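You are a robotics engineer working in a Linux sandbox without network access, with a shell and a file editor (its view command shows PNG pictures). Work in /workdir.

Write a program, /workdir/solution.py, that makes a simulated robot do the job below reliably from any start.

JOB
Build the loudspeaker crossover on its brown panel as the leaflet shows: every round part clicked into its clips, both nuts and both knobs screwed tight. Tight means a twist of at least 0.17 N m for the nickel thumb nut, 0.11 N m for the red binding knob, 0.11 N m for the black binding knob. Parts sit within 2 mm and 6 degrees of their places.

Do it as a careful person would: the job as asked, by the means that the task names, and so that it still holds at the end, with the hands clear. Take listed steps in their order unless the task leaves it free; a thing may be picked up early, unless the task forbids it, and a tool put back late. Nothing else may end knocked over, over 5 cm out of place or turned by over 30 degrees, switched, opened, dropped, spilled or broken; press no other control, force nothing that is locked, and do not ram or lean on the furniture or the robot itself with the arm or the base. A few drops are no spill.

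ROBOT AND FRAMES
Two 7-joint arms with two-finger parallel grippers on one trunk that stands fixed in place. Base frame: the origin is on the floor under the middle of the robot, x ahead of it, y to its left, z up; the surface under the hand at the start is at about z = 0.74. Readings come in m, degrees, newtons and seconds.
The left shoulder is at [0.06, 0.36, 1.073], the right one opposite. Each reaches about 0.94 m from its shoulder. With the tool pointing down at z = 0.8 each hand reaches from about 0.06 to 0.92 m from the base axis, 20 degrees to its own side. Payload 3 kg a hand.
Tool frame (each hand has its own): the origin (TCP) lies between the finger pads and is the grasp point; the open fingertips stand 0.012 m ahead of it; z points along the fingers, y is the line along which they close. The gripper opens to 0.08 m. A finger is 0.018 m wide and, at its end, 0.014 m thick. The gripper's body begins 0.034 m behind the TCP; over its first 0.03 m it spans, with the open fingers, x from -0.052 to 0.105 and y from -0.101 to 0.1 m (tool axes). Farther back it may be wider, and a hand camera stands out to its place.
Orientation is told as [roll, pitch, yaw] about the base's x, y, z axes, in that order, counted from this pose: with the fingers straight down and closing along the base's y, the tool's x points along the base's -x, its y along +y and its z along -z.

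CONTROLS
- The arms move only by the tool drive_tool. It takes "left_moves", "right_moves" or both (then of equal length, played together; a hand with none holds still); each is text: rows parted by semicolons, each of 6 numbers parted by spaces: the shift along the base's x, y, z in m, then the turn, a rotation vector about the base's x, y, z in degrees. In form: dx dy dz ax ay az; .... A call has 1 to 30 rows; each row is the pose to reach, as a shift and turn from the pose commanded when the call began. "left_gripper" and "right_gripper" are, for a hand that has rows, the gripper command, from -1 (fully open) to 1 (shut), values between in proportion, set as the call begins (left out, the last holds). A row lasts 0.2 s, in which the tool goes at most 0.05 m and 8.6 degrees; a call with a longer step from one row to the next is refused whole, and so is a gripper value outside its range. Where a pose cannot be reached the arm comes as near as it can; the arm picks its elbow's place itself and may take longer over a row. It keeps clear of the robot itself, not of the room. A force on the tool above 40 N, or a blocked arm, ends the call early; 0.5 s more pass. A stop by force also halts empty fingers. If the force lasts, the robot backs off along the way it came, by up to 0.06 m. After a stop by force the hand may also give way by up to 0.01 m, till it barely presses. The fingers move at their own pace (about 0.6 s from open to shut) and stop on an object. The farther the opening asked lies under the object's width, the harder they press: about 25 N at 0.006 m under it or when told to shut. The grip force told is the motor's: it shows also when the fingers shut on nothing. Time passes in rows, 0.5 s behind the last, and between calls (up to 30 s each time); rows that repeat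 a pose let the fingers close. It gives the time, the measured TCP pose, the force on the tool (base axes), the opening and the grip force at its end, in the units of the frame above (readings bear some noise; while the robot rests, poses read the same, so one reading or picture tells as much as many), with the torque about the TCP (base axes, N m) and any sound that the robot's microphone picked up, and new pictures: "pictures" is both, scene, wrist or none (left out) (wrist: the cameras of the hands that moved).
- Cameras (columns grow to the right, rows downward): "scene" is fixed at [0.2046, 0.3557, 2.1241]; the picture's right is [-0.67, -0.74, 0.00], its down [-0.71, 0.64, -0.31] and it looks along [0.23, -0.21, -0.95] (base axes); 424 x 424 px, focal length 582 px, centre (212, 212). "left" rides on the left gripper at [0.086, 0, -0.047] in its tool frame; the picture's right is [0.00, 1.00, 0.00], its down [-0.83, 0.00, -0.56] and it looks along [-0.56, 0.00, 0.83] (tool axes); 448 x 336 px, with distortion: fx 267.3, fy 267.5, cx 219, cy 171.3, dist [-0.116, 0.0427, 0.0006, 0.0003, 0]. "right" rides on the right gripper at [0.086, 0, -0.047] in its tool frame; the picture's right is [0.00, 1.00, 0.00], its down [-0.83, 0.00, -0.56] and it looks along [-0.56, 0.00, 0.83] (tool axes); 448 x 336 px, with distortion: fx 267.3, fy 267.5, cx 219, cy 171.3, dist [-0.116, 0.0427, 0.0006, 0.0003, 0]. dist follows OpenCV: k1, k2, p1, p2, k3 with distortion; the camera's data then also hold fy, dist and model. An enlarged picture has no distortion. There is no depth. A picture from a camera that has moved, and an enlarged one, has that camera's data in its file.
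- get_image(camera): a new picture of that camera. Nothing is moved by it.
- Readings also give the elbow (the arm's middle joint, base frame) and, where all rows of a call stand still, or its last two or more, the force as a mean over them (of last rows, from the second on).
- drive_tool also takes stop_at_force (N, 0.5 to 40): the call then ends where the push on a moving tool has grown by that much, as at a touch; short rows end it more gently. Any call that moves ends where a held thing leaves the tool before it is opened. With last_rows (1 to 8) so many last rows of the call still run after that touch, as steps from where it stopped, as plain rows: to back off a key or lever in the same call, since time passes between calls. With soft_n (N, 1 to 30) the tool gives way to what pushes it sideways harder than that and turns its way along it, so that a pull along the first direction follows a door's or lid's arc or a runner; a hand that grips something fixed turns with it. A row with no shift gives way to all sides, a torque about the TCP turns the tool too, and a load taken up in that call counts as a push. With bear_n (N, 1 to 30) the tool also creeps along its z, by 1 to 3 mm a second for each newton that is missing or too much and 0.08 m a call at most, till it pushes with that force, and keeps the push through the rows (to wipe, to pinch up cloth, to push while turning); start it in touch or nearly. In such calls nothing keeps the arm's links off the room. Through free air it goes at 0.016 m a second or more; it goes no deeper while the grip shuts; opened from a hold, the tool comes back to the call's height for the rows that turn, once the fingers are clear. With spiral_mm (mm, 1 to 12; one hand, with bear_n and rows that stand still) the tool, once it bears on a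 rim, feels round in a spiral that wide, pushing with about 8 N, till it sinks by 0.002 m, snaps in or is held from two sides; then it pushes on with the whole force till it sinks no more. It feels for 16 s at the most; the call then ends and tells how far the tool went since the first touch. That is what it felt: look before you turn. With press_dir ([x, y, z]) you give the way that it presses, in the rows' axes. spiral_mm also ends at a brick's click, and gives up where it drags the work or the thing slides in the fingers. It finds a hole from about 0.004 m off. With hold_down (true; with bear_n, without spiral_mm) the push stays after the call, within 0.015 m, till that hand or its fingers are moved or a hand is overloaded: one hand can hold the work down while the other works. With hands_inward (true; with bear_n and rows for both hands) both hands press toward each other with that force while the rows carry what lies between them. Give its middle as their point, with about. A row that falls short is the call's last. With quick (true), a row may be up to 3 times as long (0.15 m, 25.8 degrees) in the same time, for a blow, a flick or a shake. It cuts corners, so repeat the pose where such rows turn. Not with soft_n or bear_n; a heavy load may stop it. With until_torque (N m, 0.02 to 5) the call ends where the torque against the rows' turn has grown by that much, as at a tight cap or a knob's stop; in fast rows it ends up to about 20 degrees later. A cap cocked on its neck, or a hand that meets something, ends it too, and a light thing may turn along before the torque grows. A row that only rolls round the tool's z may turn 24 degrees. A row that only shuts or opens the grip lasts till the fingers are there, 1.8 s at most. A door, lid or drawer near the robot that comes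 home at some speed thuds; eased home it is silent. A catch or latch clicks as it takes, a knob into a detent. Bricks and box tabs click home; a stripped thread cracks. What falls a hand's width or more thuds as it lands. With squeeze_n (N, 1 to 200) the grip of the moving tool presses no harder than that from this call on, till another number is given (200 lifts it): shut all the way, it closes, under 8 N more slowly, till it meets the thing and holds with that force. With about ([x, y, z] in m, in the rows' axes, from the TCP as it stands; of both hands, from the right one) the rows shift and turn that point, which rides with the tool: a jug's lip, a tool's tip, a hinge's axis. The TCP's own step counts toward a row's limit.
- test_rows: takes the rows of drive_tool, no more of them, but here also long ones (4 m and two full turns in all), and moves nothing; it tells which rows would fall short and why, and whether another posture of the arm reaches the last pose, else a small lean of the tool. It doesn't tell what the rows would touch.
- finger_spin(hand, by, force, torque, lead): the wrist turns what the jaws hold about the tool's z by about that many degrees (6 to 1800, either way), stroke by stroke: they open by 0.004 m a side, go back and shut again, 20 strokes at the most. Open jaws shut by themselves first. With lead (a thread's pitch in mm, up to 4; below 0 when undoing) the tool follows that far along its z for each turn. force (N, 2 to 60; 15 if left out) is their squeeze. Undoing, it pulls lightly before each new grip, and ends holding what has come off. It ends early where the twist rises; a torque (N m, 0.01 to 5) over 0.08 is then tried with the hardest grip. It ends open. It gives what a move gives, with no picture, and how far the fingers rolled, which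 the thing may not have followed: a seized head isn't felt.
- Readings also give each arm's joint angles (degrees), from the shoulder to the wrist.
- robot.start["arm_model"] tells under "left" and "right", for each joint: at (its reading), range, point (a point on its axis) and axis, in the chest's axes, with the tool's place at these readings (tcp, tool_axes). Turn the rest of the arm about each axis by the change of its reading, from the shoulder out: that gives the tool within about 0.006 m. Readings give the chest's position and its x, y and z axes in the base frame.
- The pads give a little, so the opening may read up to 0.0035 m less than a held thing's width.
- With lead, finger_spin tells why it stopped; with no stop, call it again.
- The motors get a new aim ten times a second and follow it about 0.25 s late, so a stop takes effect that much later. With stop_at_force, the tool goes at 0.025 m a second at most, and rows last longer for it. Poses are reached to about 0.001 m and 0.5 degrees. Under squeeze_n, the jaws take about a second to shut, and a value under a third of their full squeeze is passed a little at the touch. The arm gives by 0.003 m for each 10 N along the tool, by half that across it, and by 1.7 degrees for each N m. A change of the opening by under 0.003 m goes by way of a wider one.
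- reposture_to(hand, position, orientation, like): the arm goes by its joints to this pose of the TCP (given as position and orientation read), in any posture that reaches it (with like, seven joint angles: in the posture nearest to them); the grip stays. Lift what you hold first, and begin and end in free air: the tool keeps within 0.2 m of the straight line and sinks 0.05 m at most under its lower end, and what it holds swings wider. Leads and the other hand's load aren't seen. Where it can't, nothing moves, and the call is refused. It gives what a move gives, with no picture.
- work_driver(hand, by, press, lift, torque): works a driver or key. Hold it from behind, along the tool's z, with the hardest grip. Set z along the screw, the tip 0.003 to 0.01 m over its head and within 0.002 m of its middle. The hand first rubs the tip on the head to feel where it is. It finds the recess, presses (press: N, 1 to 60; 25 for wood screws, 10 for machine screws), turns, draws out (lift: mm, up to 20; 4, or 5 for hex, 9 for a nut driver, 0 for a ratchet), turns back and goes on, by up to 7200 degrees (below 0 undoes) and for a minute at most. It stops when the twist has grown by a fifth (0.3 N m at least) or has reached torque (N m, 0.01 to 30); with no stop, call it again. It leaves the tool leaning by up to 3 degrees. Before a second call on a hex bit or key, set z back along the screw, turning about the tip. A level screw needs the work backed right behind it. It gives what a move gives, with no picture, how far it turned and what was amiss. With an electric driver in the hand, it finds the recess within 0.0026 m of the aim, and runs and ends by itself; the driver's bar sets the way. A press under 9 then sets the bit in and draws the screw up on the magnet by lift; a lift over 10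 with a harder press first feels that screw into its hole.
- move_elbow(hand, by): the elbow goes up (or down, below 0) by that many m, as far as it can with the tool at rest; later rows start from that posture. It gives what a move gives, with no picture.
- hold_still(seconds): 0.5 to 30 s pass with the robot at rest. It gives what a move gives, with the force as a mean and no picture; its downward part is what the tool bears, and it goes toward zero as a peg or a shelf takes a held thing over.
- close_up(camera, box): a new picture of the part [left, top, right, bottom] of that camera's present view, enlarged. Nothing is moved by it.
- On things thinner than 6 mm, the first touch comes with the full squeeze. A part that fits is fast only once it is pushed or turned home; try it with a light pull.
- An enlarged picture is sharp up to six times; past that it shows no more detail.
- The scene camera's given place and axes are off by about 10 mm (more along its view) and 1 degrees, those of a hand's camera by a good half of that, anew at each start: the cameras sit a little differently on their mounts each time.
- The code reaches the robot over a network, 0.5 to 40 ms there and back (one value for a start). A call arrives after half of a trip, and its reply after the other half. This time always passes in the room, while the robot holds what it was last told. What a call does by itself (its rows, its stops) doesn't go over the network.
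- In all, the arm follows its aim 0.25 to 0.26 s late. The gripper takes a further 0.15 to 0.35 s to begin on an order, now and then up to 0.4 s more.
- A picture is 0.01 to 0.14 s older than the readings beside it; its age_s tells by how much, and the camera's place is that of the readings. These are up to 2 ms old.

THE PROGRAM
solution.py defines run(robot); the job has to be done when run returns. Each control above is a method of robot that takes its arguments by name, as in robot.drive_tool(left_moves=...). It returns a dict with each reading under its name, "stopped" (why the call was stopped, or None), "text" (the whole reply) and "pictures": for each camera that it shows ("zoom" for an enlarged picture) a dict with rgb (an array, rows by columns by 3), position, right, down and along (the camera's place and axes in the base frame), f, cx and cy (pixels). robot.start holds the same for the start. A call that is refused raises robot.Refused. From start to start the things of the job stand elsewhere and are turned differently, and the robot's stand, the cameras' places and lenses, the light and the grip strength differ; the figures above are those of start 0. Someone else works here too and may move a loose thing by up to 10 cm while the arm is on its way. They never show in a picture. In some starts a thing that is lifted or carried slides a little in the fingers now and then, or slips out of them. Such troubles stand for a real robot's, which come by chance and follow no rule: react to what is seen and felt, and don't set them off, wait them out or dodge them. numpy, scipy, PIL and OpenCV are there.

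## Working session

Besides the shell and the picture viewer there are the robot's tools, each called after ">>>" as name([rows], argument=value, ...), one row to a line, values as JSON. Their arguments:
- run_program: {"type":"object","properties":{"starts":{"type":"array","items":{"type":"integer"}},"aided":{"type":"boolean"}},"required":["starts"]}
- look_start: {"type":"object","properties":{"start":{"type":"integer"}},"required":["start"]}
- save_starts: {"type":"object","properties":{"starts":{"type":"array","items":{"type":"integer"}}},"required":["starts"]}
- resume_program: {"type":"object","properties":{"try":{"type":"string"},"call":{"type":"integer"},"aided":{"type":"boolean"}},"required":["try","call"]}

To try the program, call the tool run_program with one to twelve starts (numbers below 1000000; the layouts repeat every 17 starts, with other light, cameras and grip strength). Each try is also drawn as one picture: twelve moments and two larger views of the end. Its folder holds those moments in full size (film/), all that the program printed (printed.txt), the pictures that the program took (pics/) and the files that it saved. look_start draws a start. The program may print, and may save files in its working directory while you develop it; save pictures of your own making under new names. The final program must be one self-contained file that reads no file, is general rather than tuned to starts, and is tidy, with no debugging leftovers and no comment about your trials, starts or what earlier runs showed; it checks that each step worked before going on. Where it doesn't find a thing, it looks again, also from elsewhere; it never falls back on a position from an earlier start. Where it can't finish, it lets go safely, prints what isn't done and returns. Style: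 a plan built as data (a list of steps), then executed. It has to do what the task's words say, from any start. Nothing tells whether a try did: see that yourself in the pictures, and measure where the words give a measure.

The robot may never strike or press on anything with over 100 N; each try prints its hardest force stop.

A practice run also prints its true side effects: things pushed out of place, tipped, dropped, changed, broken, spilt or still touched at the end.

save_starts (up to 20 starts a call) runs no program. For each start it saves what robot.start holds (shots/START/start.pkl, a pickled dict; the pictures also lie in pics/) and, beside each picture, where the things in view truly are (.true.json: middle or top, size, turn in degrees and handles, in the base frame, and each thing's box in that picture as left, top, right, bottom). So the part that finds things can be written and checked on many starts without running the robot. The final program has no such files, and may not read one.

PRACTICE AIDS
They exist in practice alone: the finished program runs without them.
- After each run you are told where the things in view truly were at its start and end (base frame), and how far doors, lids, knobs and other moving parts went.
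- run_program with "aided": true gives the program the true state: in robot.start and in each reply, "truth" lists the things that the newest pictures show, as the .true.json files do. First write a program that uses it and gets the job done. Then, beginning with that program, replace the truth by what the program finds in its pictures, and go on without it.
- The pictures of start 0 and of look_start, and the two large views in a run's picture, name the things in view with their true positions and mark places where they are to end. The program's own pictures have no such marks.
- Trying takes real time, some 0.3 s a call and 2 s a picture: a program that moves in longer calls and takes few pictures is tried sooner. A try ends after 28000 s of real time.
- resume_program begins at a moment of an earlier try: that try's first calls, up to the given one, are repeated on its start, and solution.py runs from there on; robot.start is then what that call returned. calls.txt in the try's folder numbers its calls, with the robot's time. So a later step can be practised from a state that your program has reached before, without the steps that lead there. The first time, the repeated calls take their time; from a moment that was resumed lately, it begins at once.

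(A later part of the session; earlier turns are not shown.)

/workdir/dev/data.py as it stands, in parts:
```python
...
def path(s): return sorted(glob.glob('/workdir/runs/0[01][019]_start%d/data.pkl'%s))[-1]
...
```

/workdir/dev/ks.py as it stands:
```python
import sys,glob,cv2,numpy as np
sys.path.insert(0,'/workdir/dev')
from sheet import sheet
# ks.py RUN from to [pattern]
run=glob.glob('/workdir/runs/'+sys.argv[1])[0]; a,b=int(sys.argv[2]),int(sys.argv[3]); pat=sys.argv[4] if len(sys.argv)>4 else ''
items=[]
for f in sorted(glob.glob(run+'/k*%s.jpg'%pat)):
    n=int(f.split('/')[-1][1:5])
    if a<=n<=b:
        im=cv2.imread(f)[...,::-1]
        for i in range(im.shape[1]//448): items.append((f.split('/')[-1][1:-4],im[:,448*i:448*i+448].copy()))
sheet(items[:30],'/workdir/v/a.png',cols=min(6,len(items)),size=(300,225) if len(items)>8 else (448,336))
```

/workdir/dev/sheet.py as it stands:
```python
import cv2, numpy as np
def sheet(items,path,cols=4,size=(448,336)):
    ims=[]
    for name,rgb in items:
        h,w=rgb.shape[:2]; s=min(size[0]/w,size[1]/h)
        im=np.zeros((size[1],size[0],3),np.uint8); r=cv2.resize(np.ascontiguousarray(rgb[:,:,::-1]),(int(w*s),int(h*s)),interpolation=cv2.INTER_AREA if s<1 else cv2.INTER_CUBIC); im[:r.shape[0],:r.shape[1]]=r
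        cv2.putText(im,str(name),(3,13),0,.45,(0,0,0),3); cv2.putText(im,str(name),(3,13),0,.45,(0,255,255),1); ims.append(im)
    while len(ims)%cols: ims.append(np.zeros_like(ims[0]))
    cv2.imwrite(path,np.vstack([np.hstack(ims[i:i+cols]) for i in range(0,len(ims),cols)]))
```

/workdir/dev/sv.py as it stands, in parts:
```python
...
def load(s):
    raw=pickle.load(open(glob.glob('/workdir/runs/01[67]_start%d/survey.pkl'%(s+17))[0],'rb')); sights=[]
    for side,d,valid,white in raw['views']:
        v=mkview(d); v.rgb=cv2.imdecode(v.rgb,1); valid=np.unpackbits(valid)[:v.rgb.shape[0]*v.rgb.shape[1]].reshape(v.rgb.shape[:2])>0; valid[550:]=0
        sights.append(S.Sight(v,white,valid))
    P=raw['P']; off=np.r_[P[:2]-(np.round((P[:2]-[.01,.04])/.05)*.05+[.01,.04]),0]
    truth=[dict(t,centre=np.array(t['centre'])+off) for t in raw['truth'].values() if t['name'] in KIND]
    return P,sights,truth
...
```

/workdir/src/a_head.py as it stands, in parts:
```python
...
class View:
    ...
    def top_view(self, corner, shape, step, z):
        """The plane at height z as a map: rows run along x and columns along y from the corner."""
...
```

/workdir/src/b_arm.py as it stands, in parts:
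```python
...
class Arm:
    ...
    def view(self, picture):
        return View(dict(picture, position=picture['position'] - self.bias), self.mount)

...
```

```bash
cd /workdir && for s in 9 13; do echo == $s; grep -v "stop: stopped in row\|hold 0\|track \|down False\|inspect\|look " runs/021_start$s/log.txt | cut -c1-150 | grep -v "sit in its" | tail -n +5 | awk '/STEP red tw/{f=1} f' | head -60; done; echo == 12; grep -v "stop: stopped in row" runs/021_start12/log.txt | cut -c1-200 | tail -n +5 | head -32
```

```text
== 9
498/377 STEP red tweeter capacitor (-10, 0)
498/377 grasp left cost 10.8 [0.6081 0.1744 0.7692] [-1.  0.  0.] -112.0 held [-0. -0.  7.]
509/387 down True [-0.2  0.9 -6.2] [ 0.  -0.3  0.1]
509/387 TROUBLE the fingers met something beside the red tweeter capacitor
510/388 grasp right cost 15.8 [0.6082 0.1787 0.7711] [-4. -9.  0.] 68.0 held [ 4.  -0.   9.5]
540/415    ['heard: snap']
541/416 clip False [ 0.2 -0.3  0. ] [-2.6 -3.1 10.2]
552/422 STEP iron-cored coil (-62, 86)
552/422 grasp left cost 13.6 [0.6116 0.2824 0.7617] [-10.   0.   0.] 1.0 held [-4.  -0.   9.5]
562/433 down True [ 0.3 -0.6 -9.4] [-0.3  0.1  2.1]
562/433 TROUBLE the fingers met something beside the iron-cored coil
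563/434 grasp left cost 14.4 [0.6154 0.2808 0.7557] [10.  0. -0.] -89.0 held [ 0.  -0.   3.7]
576/447 rest 1.6 [ 0.4    -0.2415  0.7585] [ 0. -0.  0.] -180.0
584/459 grasp left cost 1.6 [ 0.3978 -0.2414  0.7551] [ 0. -0.  0.] -90.0 held [0. 0. 3.]
610/482 clip True [0.6 1.4 4.4] [0.  2.8 2.4]
622/488 grasp left cost 1.7 [0.4967 0.0268 0.7787] [-10.   0.   0.] -90.0 held [-0. -0.  3.]
636/502    ['heard: snap']
637/503 clip False [0.1 0.2 1.6] [-2.6  3.2 10.4]
639/505    ['heard: pop']
648/508 STEP yellow film capacitor (-15, 86)
648/508 grasp right cost 3.2 [0.4568 0.266  0.7619] [ -2. -13.   0.] 169.0 held [-0.  0.  3.]
671/531 rest 2.3 [0.3991 0.086  0.7662] [25. -0.  0.] 90.0
680/541 grasp right cost 1.9 [0.3952 0.086  0.7545] [ 0. -0.  0.] 90.0 held [0. 0. 3.]
694/553 rest 6.7 [ 0.4037 -0.2462  0.7797] [30. 17. -0.] 120.0
703/565 grasp right cost 1.9 [ 0.4002 -0.2407  0.754 ] [ 0. -0.  0.] 123.0 held [0. 0. 3.]
717/578 rest 6.4 [ 0.4014 -0.2457  0.7798] [30. 17. -0.] 120.0
726/588 grasp right cost 2.0 [ 0.3991 -0.2413  0.7543] [ 0. -0.  0.] 119.0 held [0.  0.  4.4]
738/600 rest 7.7 [ 0.4005 -0.2441  0.7824] [30. 17. -0.] 120.0
746/610 grasp right cost 1.9 [ 0.4006 -0.2418  0.754 ] [ 0. -0.  0.] 118.0 held [0. 0. 3.]
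761/624 rest 7.6 [ 0.4011 -0.2447  0.782 ] [30. 17. -0.] 120.0
770/634 grasp right cost 1.9 [ 0.3993 -0.2414  0.7539] [ 0. -0.  0.] 119.0 held [0. 0. 3.]
783/647 rest 7.5 [ 0.4016 -0.2451  0.7808] [30. 17. -0.] 120.0
792/658 grasp right cost 1.9 [ 0.3999 -0.2409  0.7542] [ 0. -0.  0.] 119.0 held [0.  0.  3.7]
807/672 rest 7.0 [ 0.4001 -0.2447  0.7812] [30. 17. -0.] 120.0
816/683 grasp right cost 1.9 [ 0.3985 -0.2404  0.7543] [ 0. -0.  0.] 118.0 held [0. 0. 3.]
829/695 rest 6.0 [ 0.402  -0.2469  0.7788] [30. 17. -0.] 120.0
838/707 END done 6 real 1080 panel [ 0.5595 -0.0604  0.754  -0.0012]
== 13
424/305 STEP red tweeter capacitor (-10, 0)
424/305 grasp left cost 1.6 [0.6292 0.4526 0.7545] [ 1.  0. -0.] -85.0 held [0.  0.  4.4]
453/330 clip True [0.9 0.2 6.5] [-0.3  1.2  0.7]
465/336 grasp left cost 1.5 [0.599  0.0894 0.7791] [-2.  0.  0.] -91.0 held [-0. -0.  3.]
478/350    ['heard: snap']
478/350 clip False [-0.4 -0.4  0.1] [-4.7 -0.6  9.4]
489/355 STEP iron-cored coil (-62, 86)
489/355 grasp left cost 12.5 [0.5404 0.3706 0.769 ] [-0. -0.  0.] -4.0 held [-4.  -0.   5.5]
500/365 down True [  0.4   1.  -10. ] [ 0.6 -0.3  0.5]
500/365 TROUBLE the fingers met something beside the iron-cored coil
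501/366 grasp left cost 13.0 [0.5437 0.3701 0.7698] [ 0. -0.  0.] -4.0 held [ 0.  -0.   5.5]
513/376 down True [-0.2  0.7 -6.7] [-0.4 -0.6  1.1]
513/376 TROUBLE the fingers met something beside the iron-cored coil
514/377 grasp left cost 14.7 [0.5442 0.3696 0.768 ] [10. -1.  0.] -94.0 held [-0.   0.   4.4]
529/392 rest 1.6 [0.4499 0.1819 0.7567] [ 0. -0.  0.] -0.0
537/403 grasp left cost 1.6 [0.4492 0.183  0.7551] [ 0. -0.  0.] -89.0 held [0. 0. 3.]
563/426    ['heard: snap']
564/426 clip False [0.2 0.3 0.6] [-3.6  2.2  8.3]
575/432 STEP yellow film capacitor (-15, 86)
575/432 grasp left cost 2.0 [0.521  0.4596 0.7557] [ 0. -0.  0.] 26.0 held [0. 0. 3.]
588/445 rest 4.0 [ 0.4478 -0.0834  0.7756] [-30.  -0.   0.] -90.0
596/457 grasp left cost 1.9 [ 0.4471 -0.086   0.7543] [ 0. -0.  0.] -89.0 held [0.  0.  3.7]
608/468 rest 4.5 [ 0.4509 -0.052   0.775 ] [-30.  17.   0.] -120.0
616/478 grasp left cost 2.0 [ 0.4469 -0.0594  0.7544] [ 0. -0.  0.] -120.0 held [0.  0.  4.4]
629/490 rest 5.4 [ 0.4497 -0.0838  0.7779] [-30.  17.   0.] -120.0
637/500 grasp left cost 1.9 [ 0.4461 -0.0877  0.7546] [ 0. -0.  0.] -119.0 held [0.  0.  3.7]
649/511 rest 5.0 [ 0.4512 -0.0522  0.7749] [-30.  17.   0.] -120.0
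657/521 grasp left cost 1.9 [ 0.4468 -0.059   0.7541] [ 0. -0.  0.] -119.0 held [0.  0.  3.7]
669/532 rest 5.2 [ 0.4517 -0.0509  0.776 ] [-30.  17.   0.] -120.0
678/542 grasp left cost 1.9 [ 0.4454 -0.0593  0.7543] [ 0. -0.  0.] -119.0 held [0.  0.  3.7]
690/554 rest 2.8 [ 0.4474 -0.0831  0.7711] [-30.  -0.   0.] -90.0
698/564 grasp left cost 1.9 [ 0.4487 -0.0892  0.7543] [ 0. -0.  0.] -91.0 held [0.  0.  3.7]
710/575 rest 2.9 [ 0.447  -0.0828  0.7717] [-30.  -0.   0.] -90.0
718/585 grasp left cost 2.0 [ 0.445  -0.0897  0.7544] [ 0. -0.  0.] -90.0 held [0.  0.  4.4]
731/597 rest 4.3 [ 0.4503 -0.0823  0.7734] [-30.  17.   0.] -120.0
741/610 END done 6 real 952 panel [ 0.6083  0.0902  0.754  -0.0087]
== 12
171/87 STEP white speaker fuse (-64, -86)
171/87 grasp left cost 74.7 [0.8364 0.2172 0.7631] [ -0. -30.   0.] -91.0 held [ 0.  -0.   9.5]
178/126 look white speaker fuse 0.53 moved [-1.6 -2.8  4.9] [ 0.23  0.88 -0.41] TRUE err [  11.6 -240.7   12.8] tilt 0
183/131 down True [  0.2   0.8 -18.3] [-0.5  0.5  1.2]
183/131 TROUBLE the fingers met something beside the white speaker fuse
184/132 grasp left cost 87.6 [0.8353 0.2184 0.7682] [ -0. -27.   0.] 89.0 held [ 4.  -0.   9.5]
190/138 look white speaker fuse 0.42 moved [ 4.2 17.4  1.9] [ 0.4   0.75 -0.53] TRUE err [  15.8 -223.3   14.7] tilt 0
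206/146 search white speaker fuse [0.8396 0.2143 0.7598] (array([0.616 , 0.4442, 0.7626]), array([-0.6119,  0.5335, -0.5839]), np.float64(0.5305481004714966))
206/146 TROUBLE the white speaker fuse is not where it was seen
292/188 found 17 of 17 [('white spe', np.float64(0.53))]
292/188 grasp left cost 56.4 [0.5474 0.4633 0.757 ] [-0. -4.  0.] -0.0 held [ 0.  -0.   9.5]
299/225 look white speaker fuse 0.48 moved [-0.5  0.6  1.9] [ 0.89 -0.02  0.45] TRUE err [-280.4    8.9    2.4] tilt 0
316/232 search white speaker fuse [0.5481 0.4633 0.7475] (array([0.5801, 0.6562, 0.7785]), array([-0.6825, -0.3679,  0.6316]), np.float64(0.6658307361602783))
316/232 TROUBLE the white speaker fuse is not where it was seen
317/238 grasp left cost 5.4 [0.5831 0.6578 0.7828] [-19.  34.   0.] 28.0 held [ 0.  -0.   5.5]
322/243 look white speaker fuse 0.41 moved [ 21.5  10.7 -13. ] [-0.12 -0.09  0.99] TRUE err [-226.5  211.9   18.5] tilt 0
338/250 search white speaker fuse [0.5801 0.6562 0.7785] (array([0.6096, 0.378 , 0.7631]), array([ 0.5973, -0.5409, -0.5922]), np.float64(0.5429423499107361))
338/250 TROUBLE the white speaker fuse is not where it was seen
424/294 found 17 of 17 []
424/294 grasp left cost 5.9 [0.5393 0.6556 0.7804] [-26.  27.   0.] 44.0 held [0. 0. 7.]
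430/331 look white speaker fuse 0.43 moved [13.8 17.5 -3.9] [-0.29  0.16  0.94] TRUE err [-277.9  215.2   24. ] tilt 0
446/338 search white speaker fuse [0.5363 0.6527 0.7748] []
446/338 TROUBLE the white speaker fuse is not where it was seen
532/381 found 17 of 17 [('white spe', np.float64(0.53))]
532/381 grasp left cost 24.5 [0.748  0.4651 0.7623] [-10.  17.   0.] 2.0 held [-4.   0.   9.5]
538/418 look white speaker fuse 0.54 moved [-11.8  -6.   -0.8] [ 0.93 -0.01  0.37] TRUE err [-90.7   2.5   4.4] tilt 0
538/418 grasp left cost 37.1 [0.7379 0.4591 0.7616] [-10. -19.   0.] -2.0 held [ 4.  -0.   9.5]
542/422 look white speaker fuse 0.5 moved [2.3 5.4 5.4] [ 0.9  -0.12 -0.42] TRUE err [-88.5   7.9   9.8] tilt 0
559/429 search white speaker fuse [0.7373 0.4575 0.7514] (array([0.8288, 0.4552, 0.7487]), array([-0.0639, -0.993 ,  0.0995]), np.float64(0.754858672618866))
559/429 TROUBLE the white speaker fuse is not where it was seen
560/433 grasp left cost 27.5 [0.8279 0.4563 0.7584] [ -7. -20.   0.] 177.0 held [-2.4 -0.   9.5]
565/436 look white speaker fuse 0.81 moved [-0.8  0.2 -1.5] [-0.08 -1.    0.01] TRUE err [-0.   0.4  0.1] tilt 0
```

```bash
cd /workdir && awk -F/ '$1>=575 && $1<=632' runs/021_start13/log.txt | grep "hold" | cut -c1-200; awk -F/ '$1>=622 && $1<=650' runs/021_start9/log.txt | cut -c1-200; awk '$1>=634 && $1<=640' runs/021_start9/moves.txt | cut -c1-300; python3 dev/ks.py 021_start13 540 632 hold
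```

```text
588/445 hold 0.8 [ 5.1 -1.  18.8] skew -38.5 was [-0.1  0.   3.4] w 0.0244 TRUE err [ -4.   -3.3 -15.5] tilt 0
592/451 hold 0.72 [ 5.7 -0.1 20. ] skew -42.3 was [ 5.1 -1.  18.8] w 0.0244 TRUE err [  0.   -3.5 -16.9] tilt 30
608/468 hold 0.81 [ 5.1 -0.2 20.3] skew -40.7 was [0.  0.  3.6] w 0.0248 TRUE err [ -0.5   5.5 -16.5] tilt 1
612/472 hold 0.74 [ 4.1 -0.6 21.5] skew -43.8 was [ 5.1 -0.2 20.3] w 0.0248 TRUE err [ -3.6  -5.3 -16.8] tilt 35
629/490 hold 0.8 [ 7.6 -0.3 20.3] skew -43.9 was [0.4 0.  3.3] w 0.0247 TRUE err [  3.1   6.  -17.4] tilt 6
622/488 grasp left cost 1.7 [0.4967 0.0268 0.7787] [-10.   0.   0.] -90.0 held [-0. -0.  3.]
626/490 look iron-cored coil 0.79 moved [0.3 0.4 0.1] [ 0.01  0.98 -0.18] TRUE err [-0.1  0.7 -0.1] tilt 10
634/499 down False [-0.7  0.6  0.2] [-0.3  0.  -0.2]
636/502    ['heard: snap']
637/503 clip False [0.1 0.2 1.6] [-2.6  3.2 10.4]
639/505    ['heard: pop']
644/508 look iron-cored coil 0.76 moved [0.  0.3 0.3] [ 0.01  1.   -0.  ] TRUE err [0.2 0.3 0.3] tilt 0
648/508 track 46 [ 0.4 -0.2  0.   4.5] 
648/508 inspect [-0.   0.7  0.3] 0.8
648/508 STEP yellow film capacitor (-15, 86)
648/508 grasp right cost 3.2 [0.4568 0.266  0.7619] [ -2. -13.   0.] 169.0 held [-0.  0.  3.]
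634 498.6 l 4 [-0.     -0.0017 -0.0058  0.      0.      0.    ] {'stop_at_force': 5} -> [0.4975, 0.0265, 0.7788] [0.1, -10.0, -90.4] [-0.3, 0.0, -0.2] -0.03 0.0381 0.1 [-14.4, 44.1, 44.5, 125.4, -52.4, 25.3, -21.6] None []
635 499.7 l 1 [0. 0. 0. 0. 0. 0.] {'squeeze_n': 30, 'left_gripper': 1.0} -> [0.4974, 0.0265, 0.7785] [0.1, -10.0, -90.4] [0.0, 1.3, 0.5] -0.01 0.0227 32.2 [-14.4, 44.1, 44.5, 125.4, -52.5, 25.4, -21.6] None []
636 501.7 l 7 [-0.     -0.0009 -0.006   8.1116  0.      0.    ] {'stop_at_force': 15} -> [0.4973, 0.0257, 0.7752] [0.2, -2.1, -90.7] [2.8, 2.6, 5.4] -0.03 0.0227 32.4 [-9.1, 42.9, 42.6, 122.6, -52.1, 33.2, -19.3] None ['heard: snap']
637 502.8 l 3 [-0.     -0.     -0.0027  1.7925  0.      0.4577] {'stop_at_force': 15} -> [0.4973, 0.0256, 0.7751] [0.4, -0.6, -90.3] [-2.6, 3.2, 10.4] -0.18 0.0227 31.8 [-8.0, 42.6, 42.1, 122.0, -52.0, 34.6, -18.5] None []
638 503.5 l 1 [-0.0003  0.0003  0.0021  0.      0.      0.    ] {} -> [0.4973, 0.0256, 0.7751] [0.4, -0.6, -90.3] [-1.0, 1.6, 5.4] -0.19 0.0227 32.5 [-8.0, 42.5, 42.1, 122.0, -52.0, 34.6, -18.5] None []
639 505.3 l 1 [0. 0. 0. 0. 0. 0.] {'left_gripper': 0.245} -> [0.4973, 0.0256, 0.7751] [0.4, -0.6, -90.4] [1.2, 0.6, -0.5] -0.04 0.0296 0.0 [-8.0, 42.5, 42.1, 122.1, -52.0, 34.6, -18.5] None ['heard: pop']
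640 506.4 l 3 [-0.0002  0.0004  0.035   0.      0.      0.    ] {} -> [0.4962, 0.0284, 0.8067] [0.0, -0.3, -90.3] [0.3, -0.7, 0.2] -0.01 0.0296 0.1 [-11.3, 38.5, 46.2, 124.0, -47.6, 37.1, -21.3] None []
```

View /workdir/v/a.png

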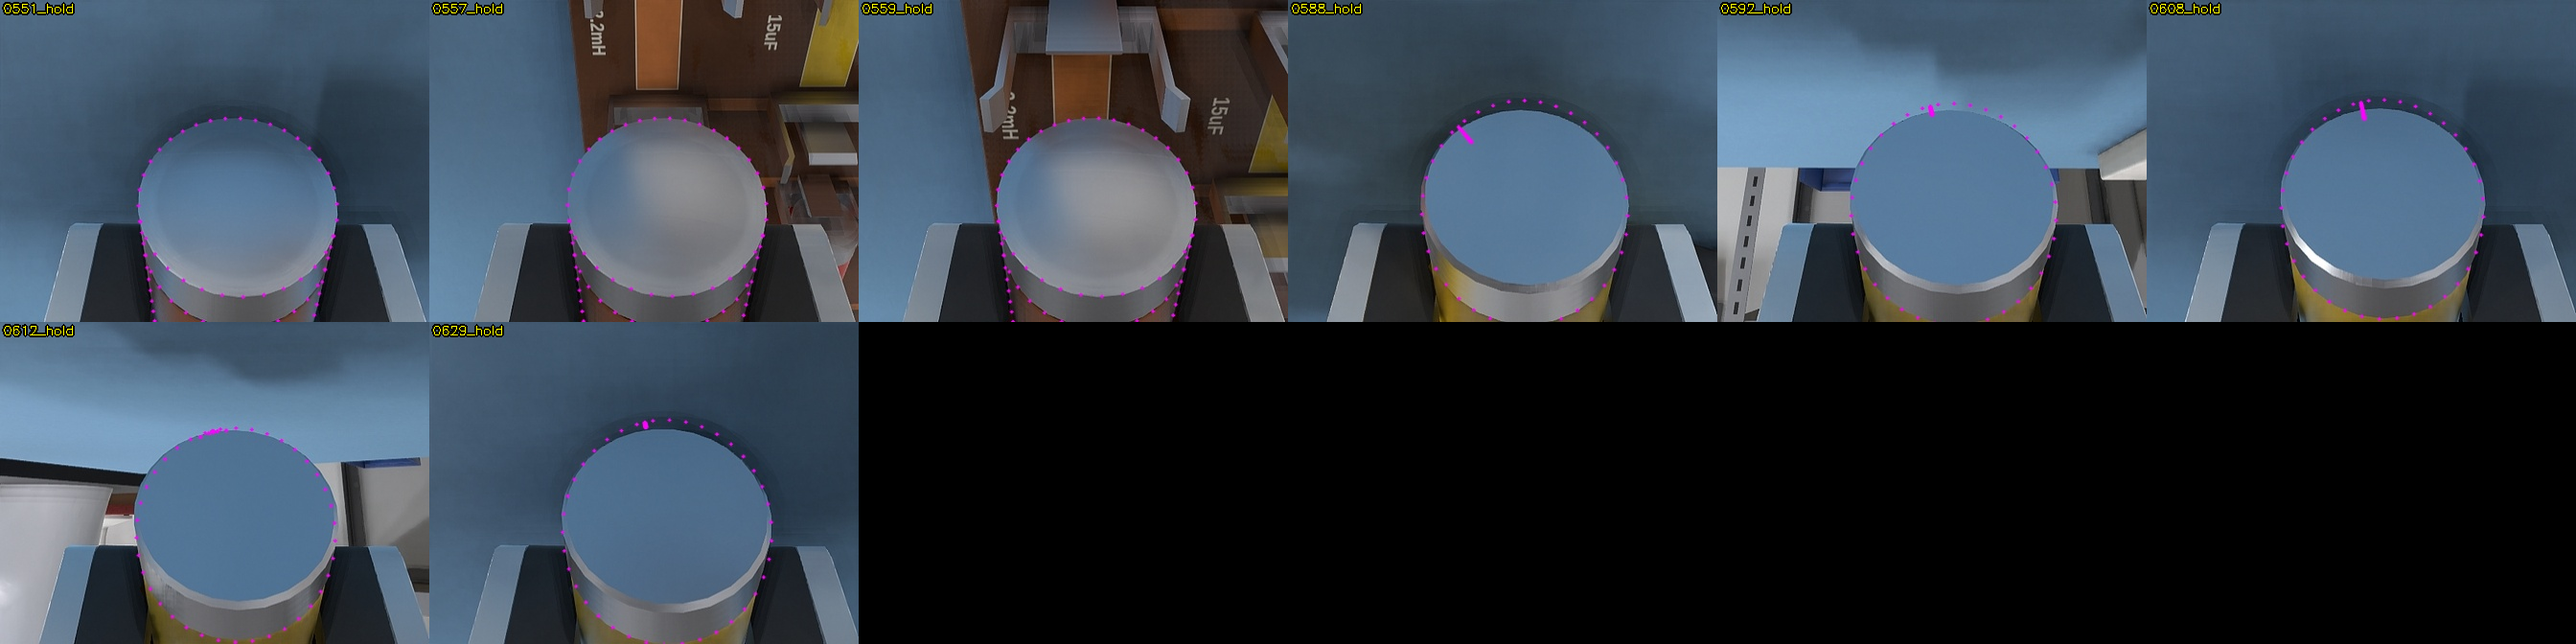

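```bash
cd /workdir && for r in runs/019* runs/020* runs/021*; do echo == $r; grep -h "heard\|^[0-9/]* clip\|STEP" $r/log.txt 2>/dev/null | cut -c1-90 | awk '/STEP black post/{exit} {printf "%s | ", $0} /STEP/{ } END{print ""}' | sed 's/| [0-9]*\/[0-9]* STEP/\n STEP/g; s/[0-9]*\/[0-9]* //g; s/  */ /g' ; done; grep -h -o "heard: [a-z ,]*" runs/*/moves.txt runs/*/printed.txt 2>/dev/null | sort | uniq -c; ls runs/021_start9 | grep -v "^k"; tail -5 runs/021_start9/calls.txt | cut -c1-200
```

```text
== runs/019_start3
STEP white speaker fuse (-64, -86) | ['heard: snap'] | clip False [ 0.4 -0.1 0.2] [-3.1 3. 10.3] 
 STEP green power resistor (-27, -86) 
 STEP green power resistor (10, -86) 
 STEP blue film capacitor (-58, 0) 
 STEP red tweeter capacitor (-10, 0) 
 STEP iron-cored coil (-62, 86) 
 STEP yellow film capacitor (-15, 86) | ['heard: snap'] | clip False [0.7 0. 0.1] [-1.4 3.6 11.7] | 
== runs/020_start3

== runs/021_start0
STEP white speaker fuse (-64, -86) | 
== runs/021_start12
STEP white speaker fuse (-64, -86) | clip True [1.8 0.2 6.1] [-1.4 1.1 2. ] | 
== runs/021_start13
STEP white speaker fuse (-64, -86) | clip True [-0.6 -0.1 4.8] [-3.3 0.4 1.5] | ['heard: snap'] | clip False [0.7 0.2 0.8] [ 1.2 0.7 12.8] 
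 STEP green power resistor (-27, -86) | clip True [-0.3 0.2 4.4] [1. 3. 1.6] | ['heard: snap'] | clip False [-0.2 -0.3 0.7] [-1.9 1.3 10.3] 
 STEP green power resistor (10, -86) | clip True [ 0.1 -0.1 5. ] [-0.4 0.8 1.8] | clip False [-0.2 -0.2 0.5] [-3.9 4.5 14.2] 
 STEP blue film capacitor (-58, 0) | clip True [-0.1 -0.1 5.7] [-0.8 1.5 1.5] | ['heard: snap'] | clip True [ 0.6 -0.1 -0.3] [-1.3 1.1 16. ] 
 STEP red tweeter capacitor (-10, 0) | clip True [0.9 0.2 6.5] [-0.3 1.2 0.7] | ['heard: snap'] | clip False [-0.4 -0.4 0.1] [-4.7 -0.6 9.4] 
 STEP iron-cored coil (-62, 86) | ['heard: snap'] | clip False [0.2 0.3 0.6] [-3.6 2.2 8.3] 
 STEP yellow film capacitor (-15, 86) | 
== runs/021_start16
STEP white speaker fuse (-64, -86) | clip True [0. 0.2 5.8] [-0.2 0.1 0.5] | ['heard: snap'] | clip False [ 0.1 -0.1 0.4] [-1.7 5. 13. ] 
 STEP green power resistor (-27, -86) | clip True [0.1 0.4 1.7] [-5.9 6.1 17.7] | clip False [ 0.2 -0.4 2.1] [-1.2 2.5 12.5] | clip False [ 0.3 -0.4 1.5] [-1.8 1.2 7.6] 
 STEP green power resistor (10, -86) | clip True [0.2 0.6 1.8] [-7.2 7. 18.7] | clip True [ 0.1 -0.2 2.6] [-7.3 7.3 16. ] | clip False [ 0.1 -0.7 2.1] [-1.1 -0.2 9.9] 
 STEP blue film capacitor (-58, 0) | clip True [0.2 0.1 6.3] [0. 1.4 1.1] | clip True [ 0. -0.9 5. ] [-0.8 1.1 0.5] | ['heard: snap'] | clip False [ 0.1 -1. -0.3] [-0.4 -2.1 7.1] 
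 STEP red tweeter capacitor (-10, 0) | clip True [0.6 0.2 6.9] [-2.6 2.3 0.9] | ['heard: snap'] | clip False [ 0.3 -0.5 -0.2] [-1.6 -1.4 8.7] 
 STEP iron-cored coil (-62, 86) | ['heard: snap'] | clip False [0.2 0.1 0.4] [-1.8 1.3 5.3] 
 STEP yellow film capacitor (-15, 86) | ['heard: snap'] | clip False [-0.4 0.1 0.3] [-5. 0.6 7.9] | 
== runs/021_start2
STEP white speaker fuse (-64, -86) | clip True [-0.4 -0. 4.7] [-0.7 0. 1.3] | clip False [-0.2 -0.4 -0.3] [-3.3 5.1 14.9] | ['heard: snap'] 
 STEP green power resistor (-27, -86) | clip True [-0.7 -0.4 5.4] [-0.2 1.5 1.9] | ['heard: snap'] | clip False [ 0.3 -0.2 -0.6] [-3.5 4. 13.2] | clip False [ 0. -0.9 -0.3] [ 2.6 -2.2 4.1] 
 STEP green power resistor (10, -86) | 
== runs/021_start9
STEP white speaker fuse (-64, -86) | ['heard: snap'] | clip True [-0.1 -0.9 0.4] [-3.9 -2.8 17.5] 
 STEP green power resistor (-27, -86) | clip True [ 0.5 -0.3 7.2] [-2.3 3.4 2.8] | ['heard: snap'] | clip False [0.4 0.2 0.7] [-3.7 6.4 15.4] 
 STEP green power resistor (10, -86) | clip True [ 0.6 -0.2 5.9] [-0.6 1.4 0.8] | clip True [ 0.4 -0.9 4.7] [-3.1 3. 2.9] | clip False [ 0.2 -0.8 0.6] [-1.6 1.2 12.5] 
 STEP blue film capacitor (-58, 0) | clip True [-0. 0.3 7.5] [0. 1.7 1.7] | clip True [ 0.3 -0.1 5.5] [-1. 2. 1.3] | ['heard: snap'] | clip False [0.4 0.3 1.1] [-2. 2.6 15.1] 
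 STEP red tweeter capacitor (-10, 0) | ['heard: snap'] | clip False [ 0.2 -0.3 0. ] [-2.6 -3.1 10.2] 
 STEP iron-cored coil (-62, 86) | clip True [0.6 1.4 4.4] [0. 2.8 2.4] | ['heard: snap'] | clip False [0.1 0.2 1.6] [-2.6 3.2 10.4] | ['heard: pop'] 
 STEP yellow film capacitor (-15, 86) | 
      1 heard: pop
     21 heard: snap
calls.txt
film
film.png
log.txt
moves.txt
pics
printed.txt
solution.py
834 700.5 s drive_tool
835 702.4 s drive_tool
836 703.5 s drive_tool
837 704.6 s drive_tool
838 707.1 s drive_tool
```

```bash
cd /workdir && cat dev/sv.py dev/sv2.py dev/data.py dev/sheet.py dev/t10.py; ls dev /tmp/*.pkl 2>/dev/null | tr '\n' ' '
```

```text
import sys,time; sys.path.insert(0,'/workdir/dev')
from data import *
cv2.setNumThreads(1)
def mkview(dd):
    v=S.View.__new__(S.View); v.__dict__.update(dd); return v
def load(s):
    raw=pickle.load(open(glob.glob('/workdir/runs/01[67]_start%d/survey.pkl'%(s+17))[0],'rb')); sights=[]
    for side,d,valid,white in raw['views']:
        v=mkview(d); v.rgb=cv2.imdecode(v.rgb,1); valid=np.unpackbits(valid)[:v.rgb.shape[0]*v.rgb.shape[1]].reshape(v.rgb.shape[:2])>0; valid[550:]=0
        sights.append(S.Sight(v,white,valid))
    P=raw['P']; off=np.r_[P[:2]-(np.round((P[:2]-[.01,.04])/.05)*.05+[.01,.04]),0]
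    truth=[dict(t,centre=np.array(t['centre'])+off) for t in raw['truth'].values() if t['name'] in KIND]
    return P,sights,truth
def mapimg(T,parts):
    H=T.with_parts(T.ground,parts); im=cv2.applyColorMap(np.uint8(np.clip((H-.74)/.06,0,1)*255),cv2.COLORMAP_VIRIDIS)[...,::-1].copy()
    im[T.with_parts(np.zeros(T.SHAPE),parts)>0]=(255,60,60); return im[::-1,::-1]
if __name__=='__main__':
    P,sights,truth=load(int(sys.argv[1]))
    sheet([(i,sg.view.rgb) for i,sg in enumerate(sights)],'v/a.png',cols=4,size=(490,330))
import sys,time; sys.path.insert(0,'/workdir/dev')
from sv import *
from multiprocessing import Pool
def one(s):
    items=[]
    P,sights,truth=load(s); t0=time.time(); T=S.Table(P,sights); t00=time.time()
    log=[]; old=T.search
    def search(kind,allowed,count):
        r=old(kind,allowed,count); log.extend(r); return r
    T.search=search
    parts=T.find_parts(P,{k:k.count for k in S.KINDS},[]); t1=time.time(); T.settle(parts); t2=time.time()
    def err(p): return min([np.linalg.norm(p.centre-t['centre'])*1000 for t in truth if t['name']==p.kind.name],default=-1)
    bad=[p for p in parts if err(p)>2.5 or p.match<.62]
    fa=sorted([p for p in log if err(p)>25 and not any(np.linalg.norm(p.centre-q.centre)<.02 for q in parts)],key=lambda p:-p.match)[:2]
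    f=lambda p:'%s %.2f e%.1f'%(p.kind.name[:11],p.match,err(p))
    print(s,len(parts),'t%.0f %.0f %.0f'%(t00-t0,t1-t00,t2-t1),[k.name for k in S.KINDS if sum(p.kind is k for p in parts)<k.count],'BAD',[f(p) for p in bad],'FALSE',[f(p) for p in fa],flush=True)
    for p in bad+[q for q in fa[:1] if q.match>.55]:
        for sg in T.sights_on(p.centre)[:2]:
            full=[g for g in sights if g.view.place is sg.view.place][0]
            items.append(('%d %s %s'%(s,f(p),np.ravel(S.in_view(p.kind,p.centre[None],p.axis[None],sg,.75)).round(1)),crop(full.view,[p],230)))
    pickle.dump([(p.kind.name,p.centre,p.axis,p.match) for p in parts],open('/tmp/parts%d.pkl'%s,'wb'))
    return items,(s,mapimg(T,parts))
if __name__=='__main__':
    with Pool(2,maxtasksperchild=1) as p: R=p.map(one,list(map(int,sys.argv[1:])) or range(17),1)
    items=sum([r[0] for r in R],[])
    if items: sheet(items[:48],'v/a.png',cols=8,size=(230,230))
    sheet([r[1] for r in R][:12],'v/b.png',cols=3,size=(620,400))
import pickle, glob, sys, cv2, numpy as np
sys.path.insert(0,'/workdir/dev')
from sheet import sheet
np.set_printoptions(suppress=True,linewidth=200,precision=4)
import importlib.util, types
def src():
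    m=types.ModuleType('S'); sys.modules['S']=m
    code=''.join(open(f).read() for f in sorted(glob.glob('/workdir/src/[a-y]_*.py')))
    open('/tmp/S_src.py','w').write(code)
    exec(compile(code,'/tmp/S_src.py','exec'),m.__dict__); return m
S=src(); S.log=lambda *a:None
def path(s): return sorted(glob.glob('/workdir/runs/0[01][019]_start%d/data.pkl'%s))[-1]
class D:
    def __init__(d,s):
        d.s=s; raw=pickle.load(open(path(s),'rb')); d.log=raw['log']; d.truth=raw['truth']; d.cal=raw['cal']
    def view(d,i):
        tag,cam,p=d.log[i]; p=dict(p); p['rgb']=cv2.imdecode(p['rgb'],1); v=S.View(p,d.cal[cam][1]); v.tag=tag; v.cam=cam; v.whole='dist' in p and np.any(p['dist']); return v
    def views(d,f): return [d.view(i) for i,(t,c,p) in enumerate(d.log) if f(t,c)]
    def P(d):
        for k,t in d.truth.items():
            if 'panel' in k[0]: return np.r_[t['centre'][:2],.754]
        return np.r_[np.round((d.cal['left'][0][:2]+d.cal['right'][0][:2])/2,2),.754]
    def off(d,cam): return d.cal[cam][0][:3]-d.P()
KIND={st.kind.name:st.kind for st in S.PLAN}
TABLE=None
def white(d,cam):
    vs=[v for v in d.views(lambda t,c: t in('survey0',) and c==cam) if v.whole]
    c=S.log_colour(vs[0].rgb[20:180,80:370]).reshape(-1,3)
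    return np.median(c,0)-np.array([0,-.37,.24])
def truth_part(d,t,cam):
    k=KIND[t['name']]; y=np.radians(t['yaw'])
    return S.Part(k,np.array(t['centre'])+d.off(cam),np.array([np.cos(y),np.sin(y),0]) if k.rod else S.UP.copy())
def draw(rgb,view,part,col=(255,0,255),scale=1):
    k=part.kind; a=part.axis; eye=view.place-part.centre; e1=S.unit(eye-(eye@a)*a+1e-9); e2=np.cross(a,e1); F=np.c_[e1,e2,a]; e=eye@F/.001
    r=k.rims; vis=np.maximum(((e-r[:,:3])*r[:,6:9]).sum(1),((e-r[:,:3])*r[:,9:12]).sum(1))>0
    f=k.flanks; c=np.minimum(f[:,0]/e[0],1); P=np.vstack([r[vis,:3],np.c_[f[:,0]*c,f[:,0]*f[:,2]*np.sqrt(1-c*c),f[:,1]]])
    for p in (view.pixel(part.centre+P@F.T*.001)+.5)*scale-.5: cv2.circle(rgb,tuple(np.rint(p*16).astype(int).tolist()),14,col,-1,cv2.LINE_AA,4)
def crop(view,parts,size=300,r=None):
    p=parts[0]; r=r or 1.25*np.hypot(p.kind.radius,p.kind.length/2); c=view.pixel(p.centre); h=view.focal[0]*r/((p.centre-view.place)@view.axes[:,2]); s=size/2/h
    im=cv2.warpAffine(view.rgb,np.array([[s,0,size/2-.5-s*c[0]],[0,s,size/2-.5-s*c[1]]]),(size,size),flags=cv2.INTER_CUBIC)
    import copy; v=copy.copy(view); v.focal=view.focal*s; v.centre=(view.centre-c)*s+size/2-.5
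    for q,col in zip(parts,[(255,0,255),(0,255,0)]): draw(im,v,q,col)
    return im
def pairs(d):
    idx=[i for i,(t,c,p) in enumerate(d.log) if not isinstance(t,str)]
    for i in idx[::2]:
        t=d.truth[d.log[i][0][1]]
        if t['name'] in KIND: yield t,[d.view(i),d.view(i+1)]
import cv2, numpy as np
def sheet(items,path,cols=4,size=(448,336)):
    ims=[]
    for name,rgb in items:
        h,w=rgb.shape[:2]; s=min(size[0]/w,size[1]/h)
        im=np.zeros((size[1],size[0],3),np.uint8); r=cv2.resize(np.ascontiguousarray(rgb[:,:,::-1]),(int(w*s),int(h*s)),interpolation=cv2.INTER_AREA if s<1 else cv2.INTER_CUBIC); im[:r.shape[0],:r.shape[1]]=r
        cv2.putText(im,str(name),(3,13),0,.45,(0,0,0),3); cv2.putText(im,str(name),(3,13),0,.45,(0,255,255),1); ims.append(im)
    while len(ims)%cols: ims.append(np.zeros_like(ims[0]))
    cv2.imwrite(path,np.vstack([np.hstack(ims[i:i+cols]) for i in range(0,len(ims),cols)]))
import sys; sys.path.insert(0,'/workdir/dev')
from sv import *
from multiprocessing import Pool
class Rb: start=pickle.load(open('/workdir/shots/0/start.pkl','rb'))
def one(s):
    arms=[S.Arm(Rb,'left'),S.Arm(Rb,'right')]
    P,sights,truth=load(s); parts=[S.Part(KIND[n],c,a,m) for n,c,a,m in pickle.load(open('/tmp/parts%d.pkl'%s,'rb'))]
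    T=S.Table(P,sights); T.level(P,parts); done=[]; out=[]; t0=time.time(); ns=0
    for st in S.PLAN:
        c=[p for p in parts if p.kind is st.kind]
        if not c: continue
        p=c[0]; parts.remove(p); room=S.Room(T,T.with_parts(T.with_panel(P),parts+done)); seat=st.seated(P); msg=[]
        if abs(p.axis[2])<.1 and p.kind.rod: p.axis=S.unit(p.axis*[1,1,0])
        if abs(p.axis[2])>.994: p.axis=S.UP*np.sign(p.axis[2])
        ideal=S.Part(p.kind,np.array([0,0,.0125-p.kind.bite*(.6 if p.kind.rod else 1)])+S.UP*p.kind.waist[:,1].mean()*.001,S.AHEAD if p.kind.rod else -S.UP)
        seats={a:S.best_seat(room,a,ideal,seat).cost for a in arms}
        for k in range(4):
            g=S.best_grasp(room,arms,p,seats,st,lambda *a:0); h=p.into(g.place,g.axes); off=S.skew(p.kind,h.axis); lean,yaw=S.lean_and_yaw(g.axes)
            bite=12.5-h.waist()[2]*1000; g.arm.width=g.opening-.014
            m='%s c%.1f yaw%.0f lean%.0f off%.0f b%.1f'%(g.arm.side[0],g.cost,yaw,np.linalg.norm(lean),off,bite)
            if abs(off)<S.SQUARE[st.action] and abs(h.axis[1])<.7 and seats[g.arm]<100:
                if g.cost>9 or k: msg.append(m+' seat%.1f'%seats[g.arm])
                break
            r=S.best_rest(room,arms,g.arm,h,P); p=h.out_of(r.place,r.axes); ns+=1; msg.append(m+' >rest c%.1f tilt%.0f'%(r.cost,S.angle_between(p.axis,S.UP)))
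            p.axis=S.unit(p.axis*[1,1,0]) if abs(p.axis[2])<.7 else S.UP*np.sign(p.axis[2]); p.centre[2]=.74+S.reach_down(p.kind,p.axis)
        if len(msg)>2 or msg and (float(msg[0].split()[1][1:])>(13 if len(msg)==1 else 24)): out.append('  %s: %s'%(p.kind.name[:12],' | '.join(msg)))
        done.append(seat)
    print(s,'stagings',ns,'t%.0f'%(time.time()-t0),*out,sep='\n' if 0 else ' ',flush=True)
if __name__=='__main__':
    with Pool(2,maxtasksperchild=1) as p: p.map(one,list(map(int,sys.argv[1:])) or range(17),1)
/tmp/parts0.pkl /tmp/parts1.pkl /tmp/parts10.pkl /tmp/parts11.pkl /tmp/parts12.pkl /tmp/parts13.pkl /tmp/parts14.pkl /tmp/parts15.pkl /tmp/parts16.pkl /tmp/parts2.pkl /tmp/parts3.pkl /tmp/parts4.pkl /tmp/parts5.pkl /tmp/parts6.pkl /tmp/parts7.pkl /tmp/parts8.pkl /tmp/parts9.pkl  dev: allpts.npy ba.py base.py build.sh cal3.npy data.py fitpanel.py geo.py ks.py mkset.py set.pkl sheet.py show.py spy.py sub.py sv.py sv2.py sv3.py t1.py t10.py t11.py t12.py t13.py t2.py t3.py t4.py t5.py t6.py t7.py t8.py t9.py tsurvey.py tsurvey2.py tune.py util.py x1.py x2.py x3.py x4.py x5.py x6.py x7.py x8.py x9.py 
```

```bash
cd /workdir && cat > dev/t14.py <<'E'
import sys; sys.path.insert(0,'/workdir/dev')
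from sv import *
items=[]
for s in map(int,sys.argv[1:]):
    P,sights,truth=load(s)
    corner=P[:2]+[-.17,.15]; shape=(560,440); best=np.full(shape,1e9); out=np.zeros((*shape,3),np.uint8)
    x,y=np.meshgrid(corner[0]+.0007*np.arange(shape[0]),corner[1]+.0007*np.arange(shape[1]),indexing='ij')
    for sg in sights:
        im,seen=sg.view.top_view(corner,shape,.0007,.755); d=np.hypot(x-sg.view.place[0],y-sg.view.place[1]); d[~seen]=1e9; d[im.sum(2)==0]=1e9
        m=d<best; out[m]=im[m]; best[m]=d[m]
    items.append((s,out[::-1,::-1].copy()))
sheet(items,'v/a.png',cols=4,size=(440,560))
E
OMP_NUM_THREADS=1 timeout 300 python3 dev/t14.py 0 2 9 13 4 6 11 15
```

```text
(no output)
```

View /workdir/v/a.png

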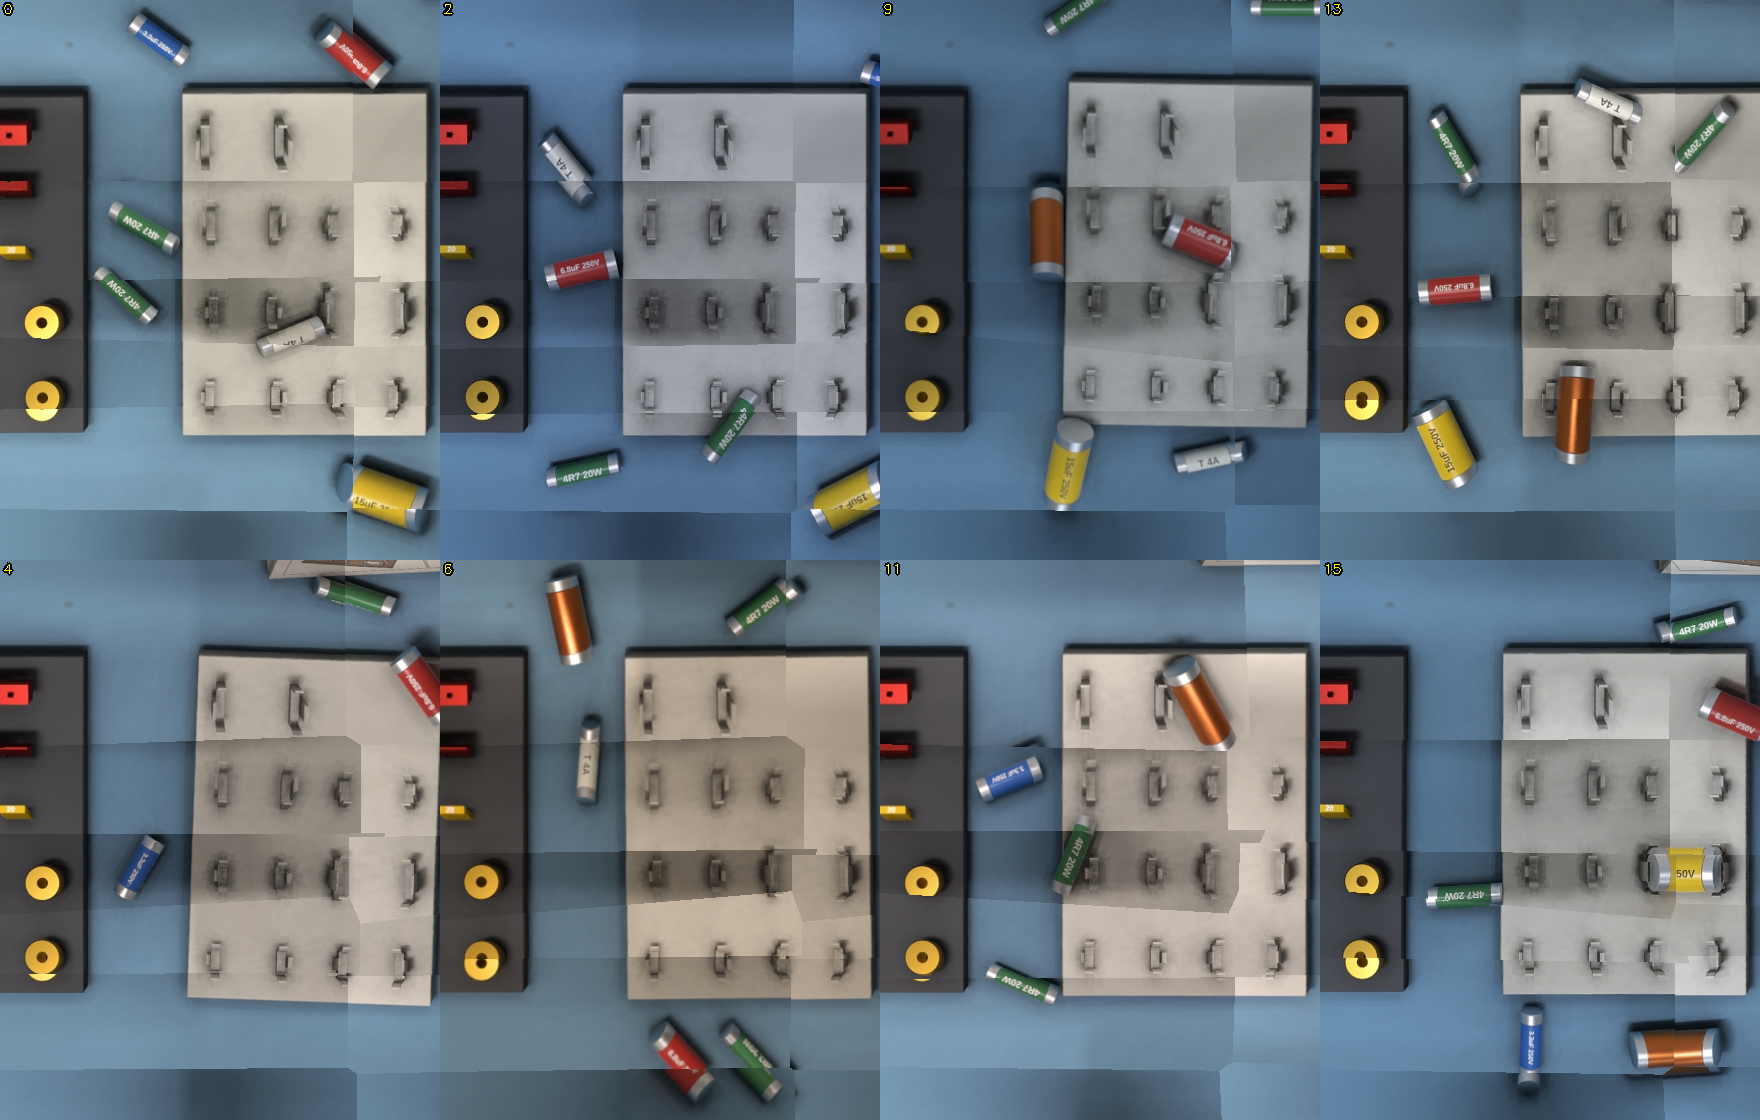

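```bash
cd /workdir && sed -i 's/corner=P\[:2\]+\[-.17,.15\]; shape=(560,440)/corner=P[:2]+[-.26,-.47]; shape=(720,460)/; s/size=(440,560)/size=(368,576)/; s/cols=4/cols=5/' dev/t14.py && OMP_NUM_THREADS=1 timeout 300 python3 dev/t14.py 0 1 2 4 5 9 10 12 15 16
```

```text
(no output)
```

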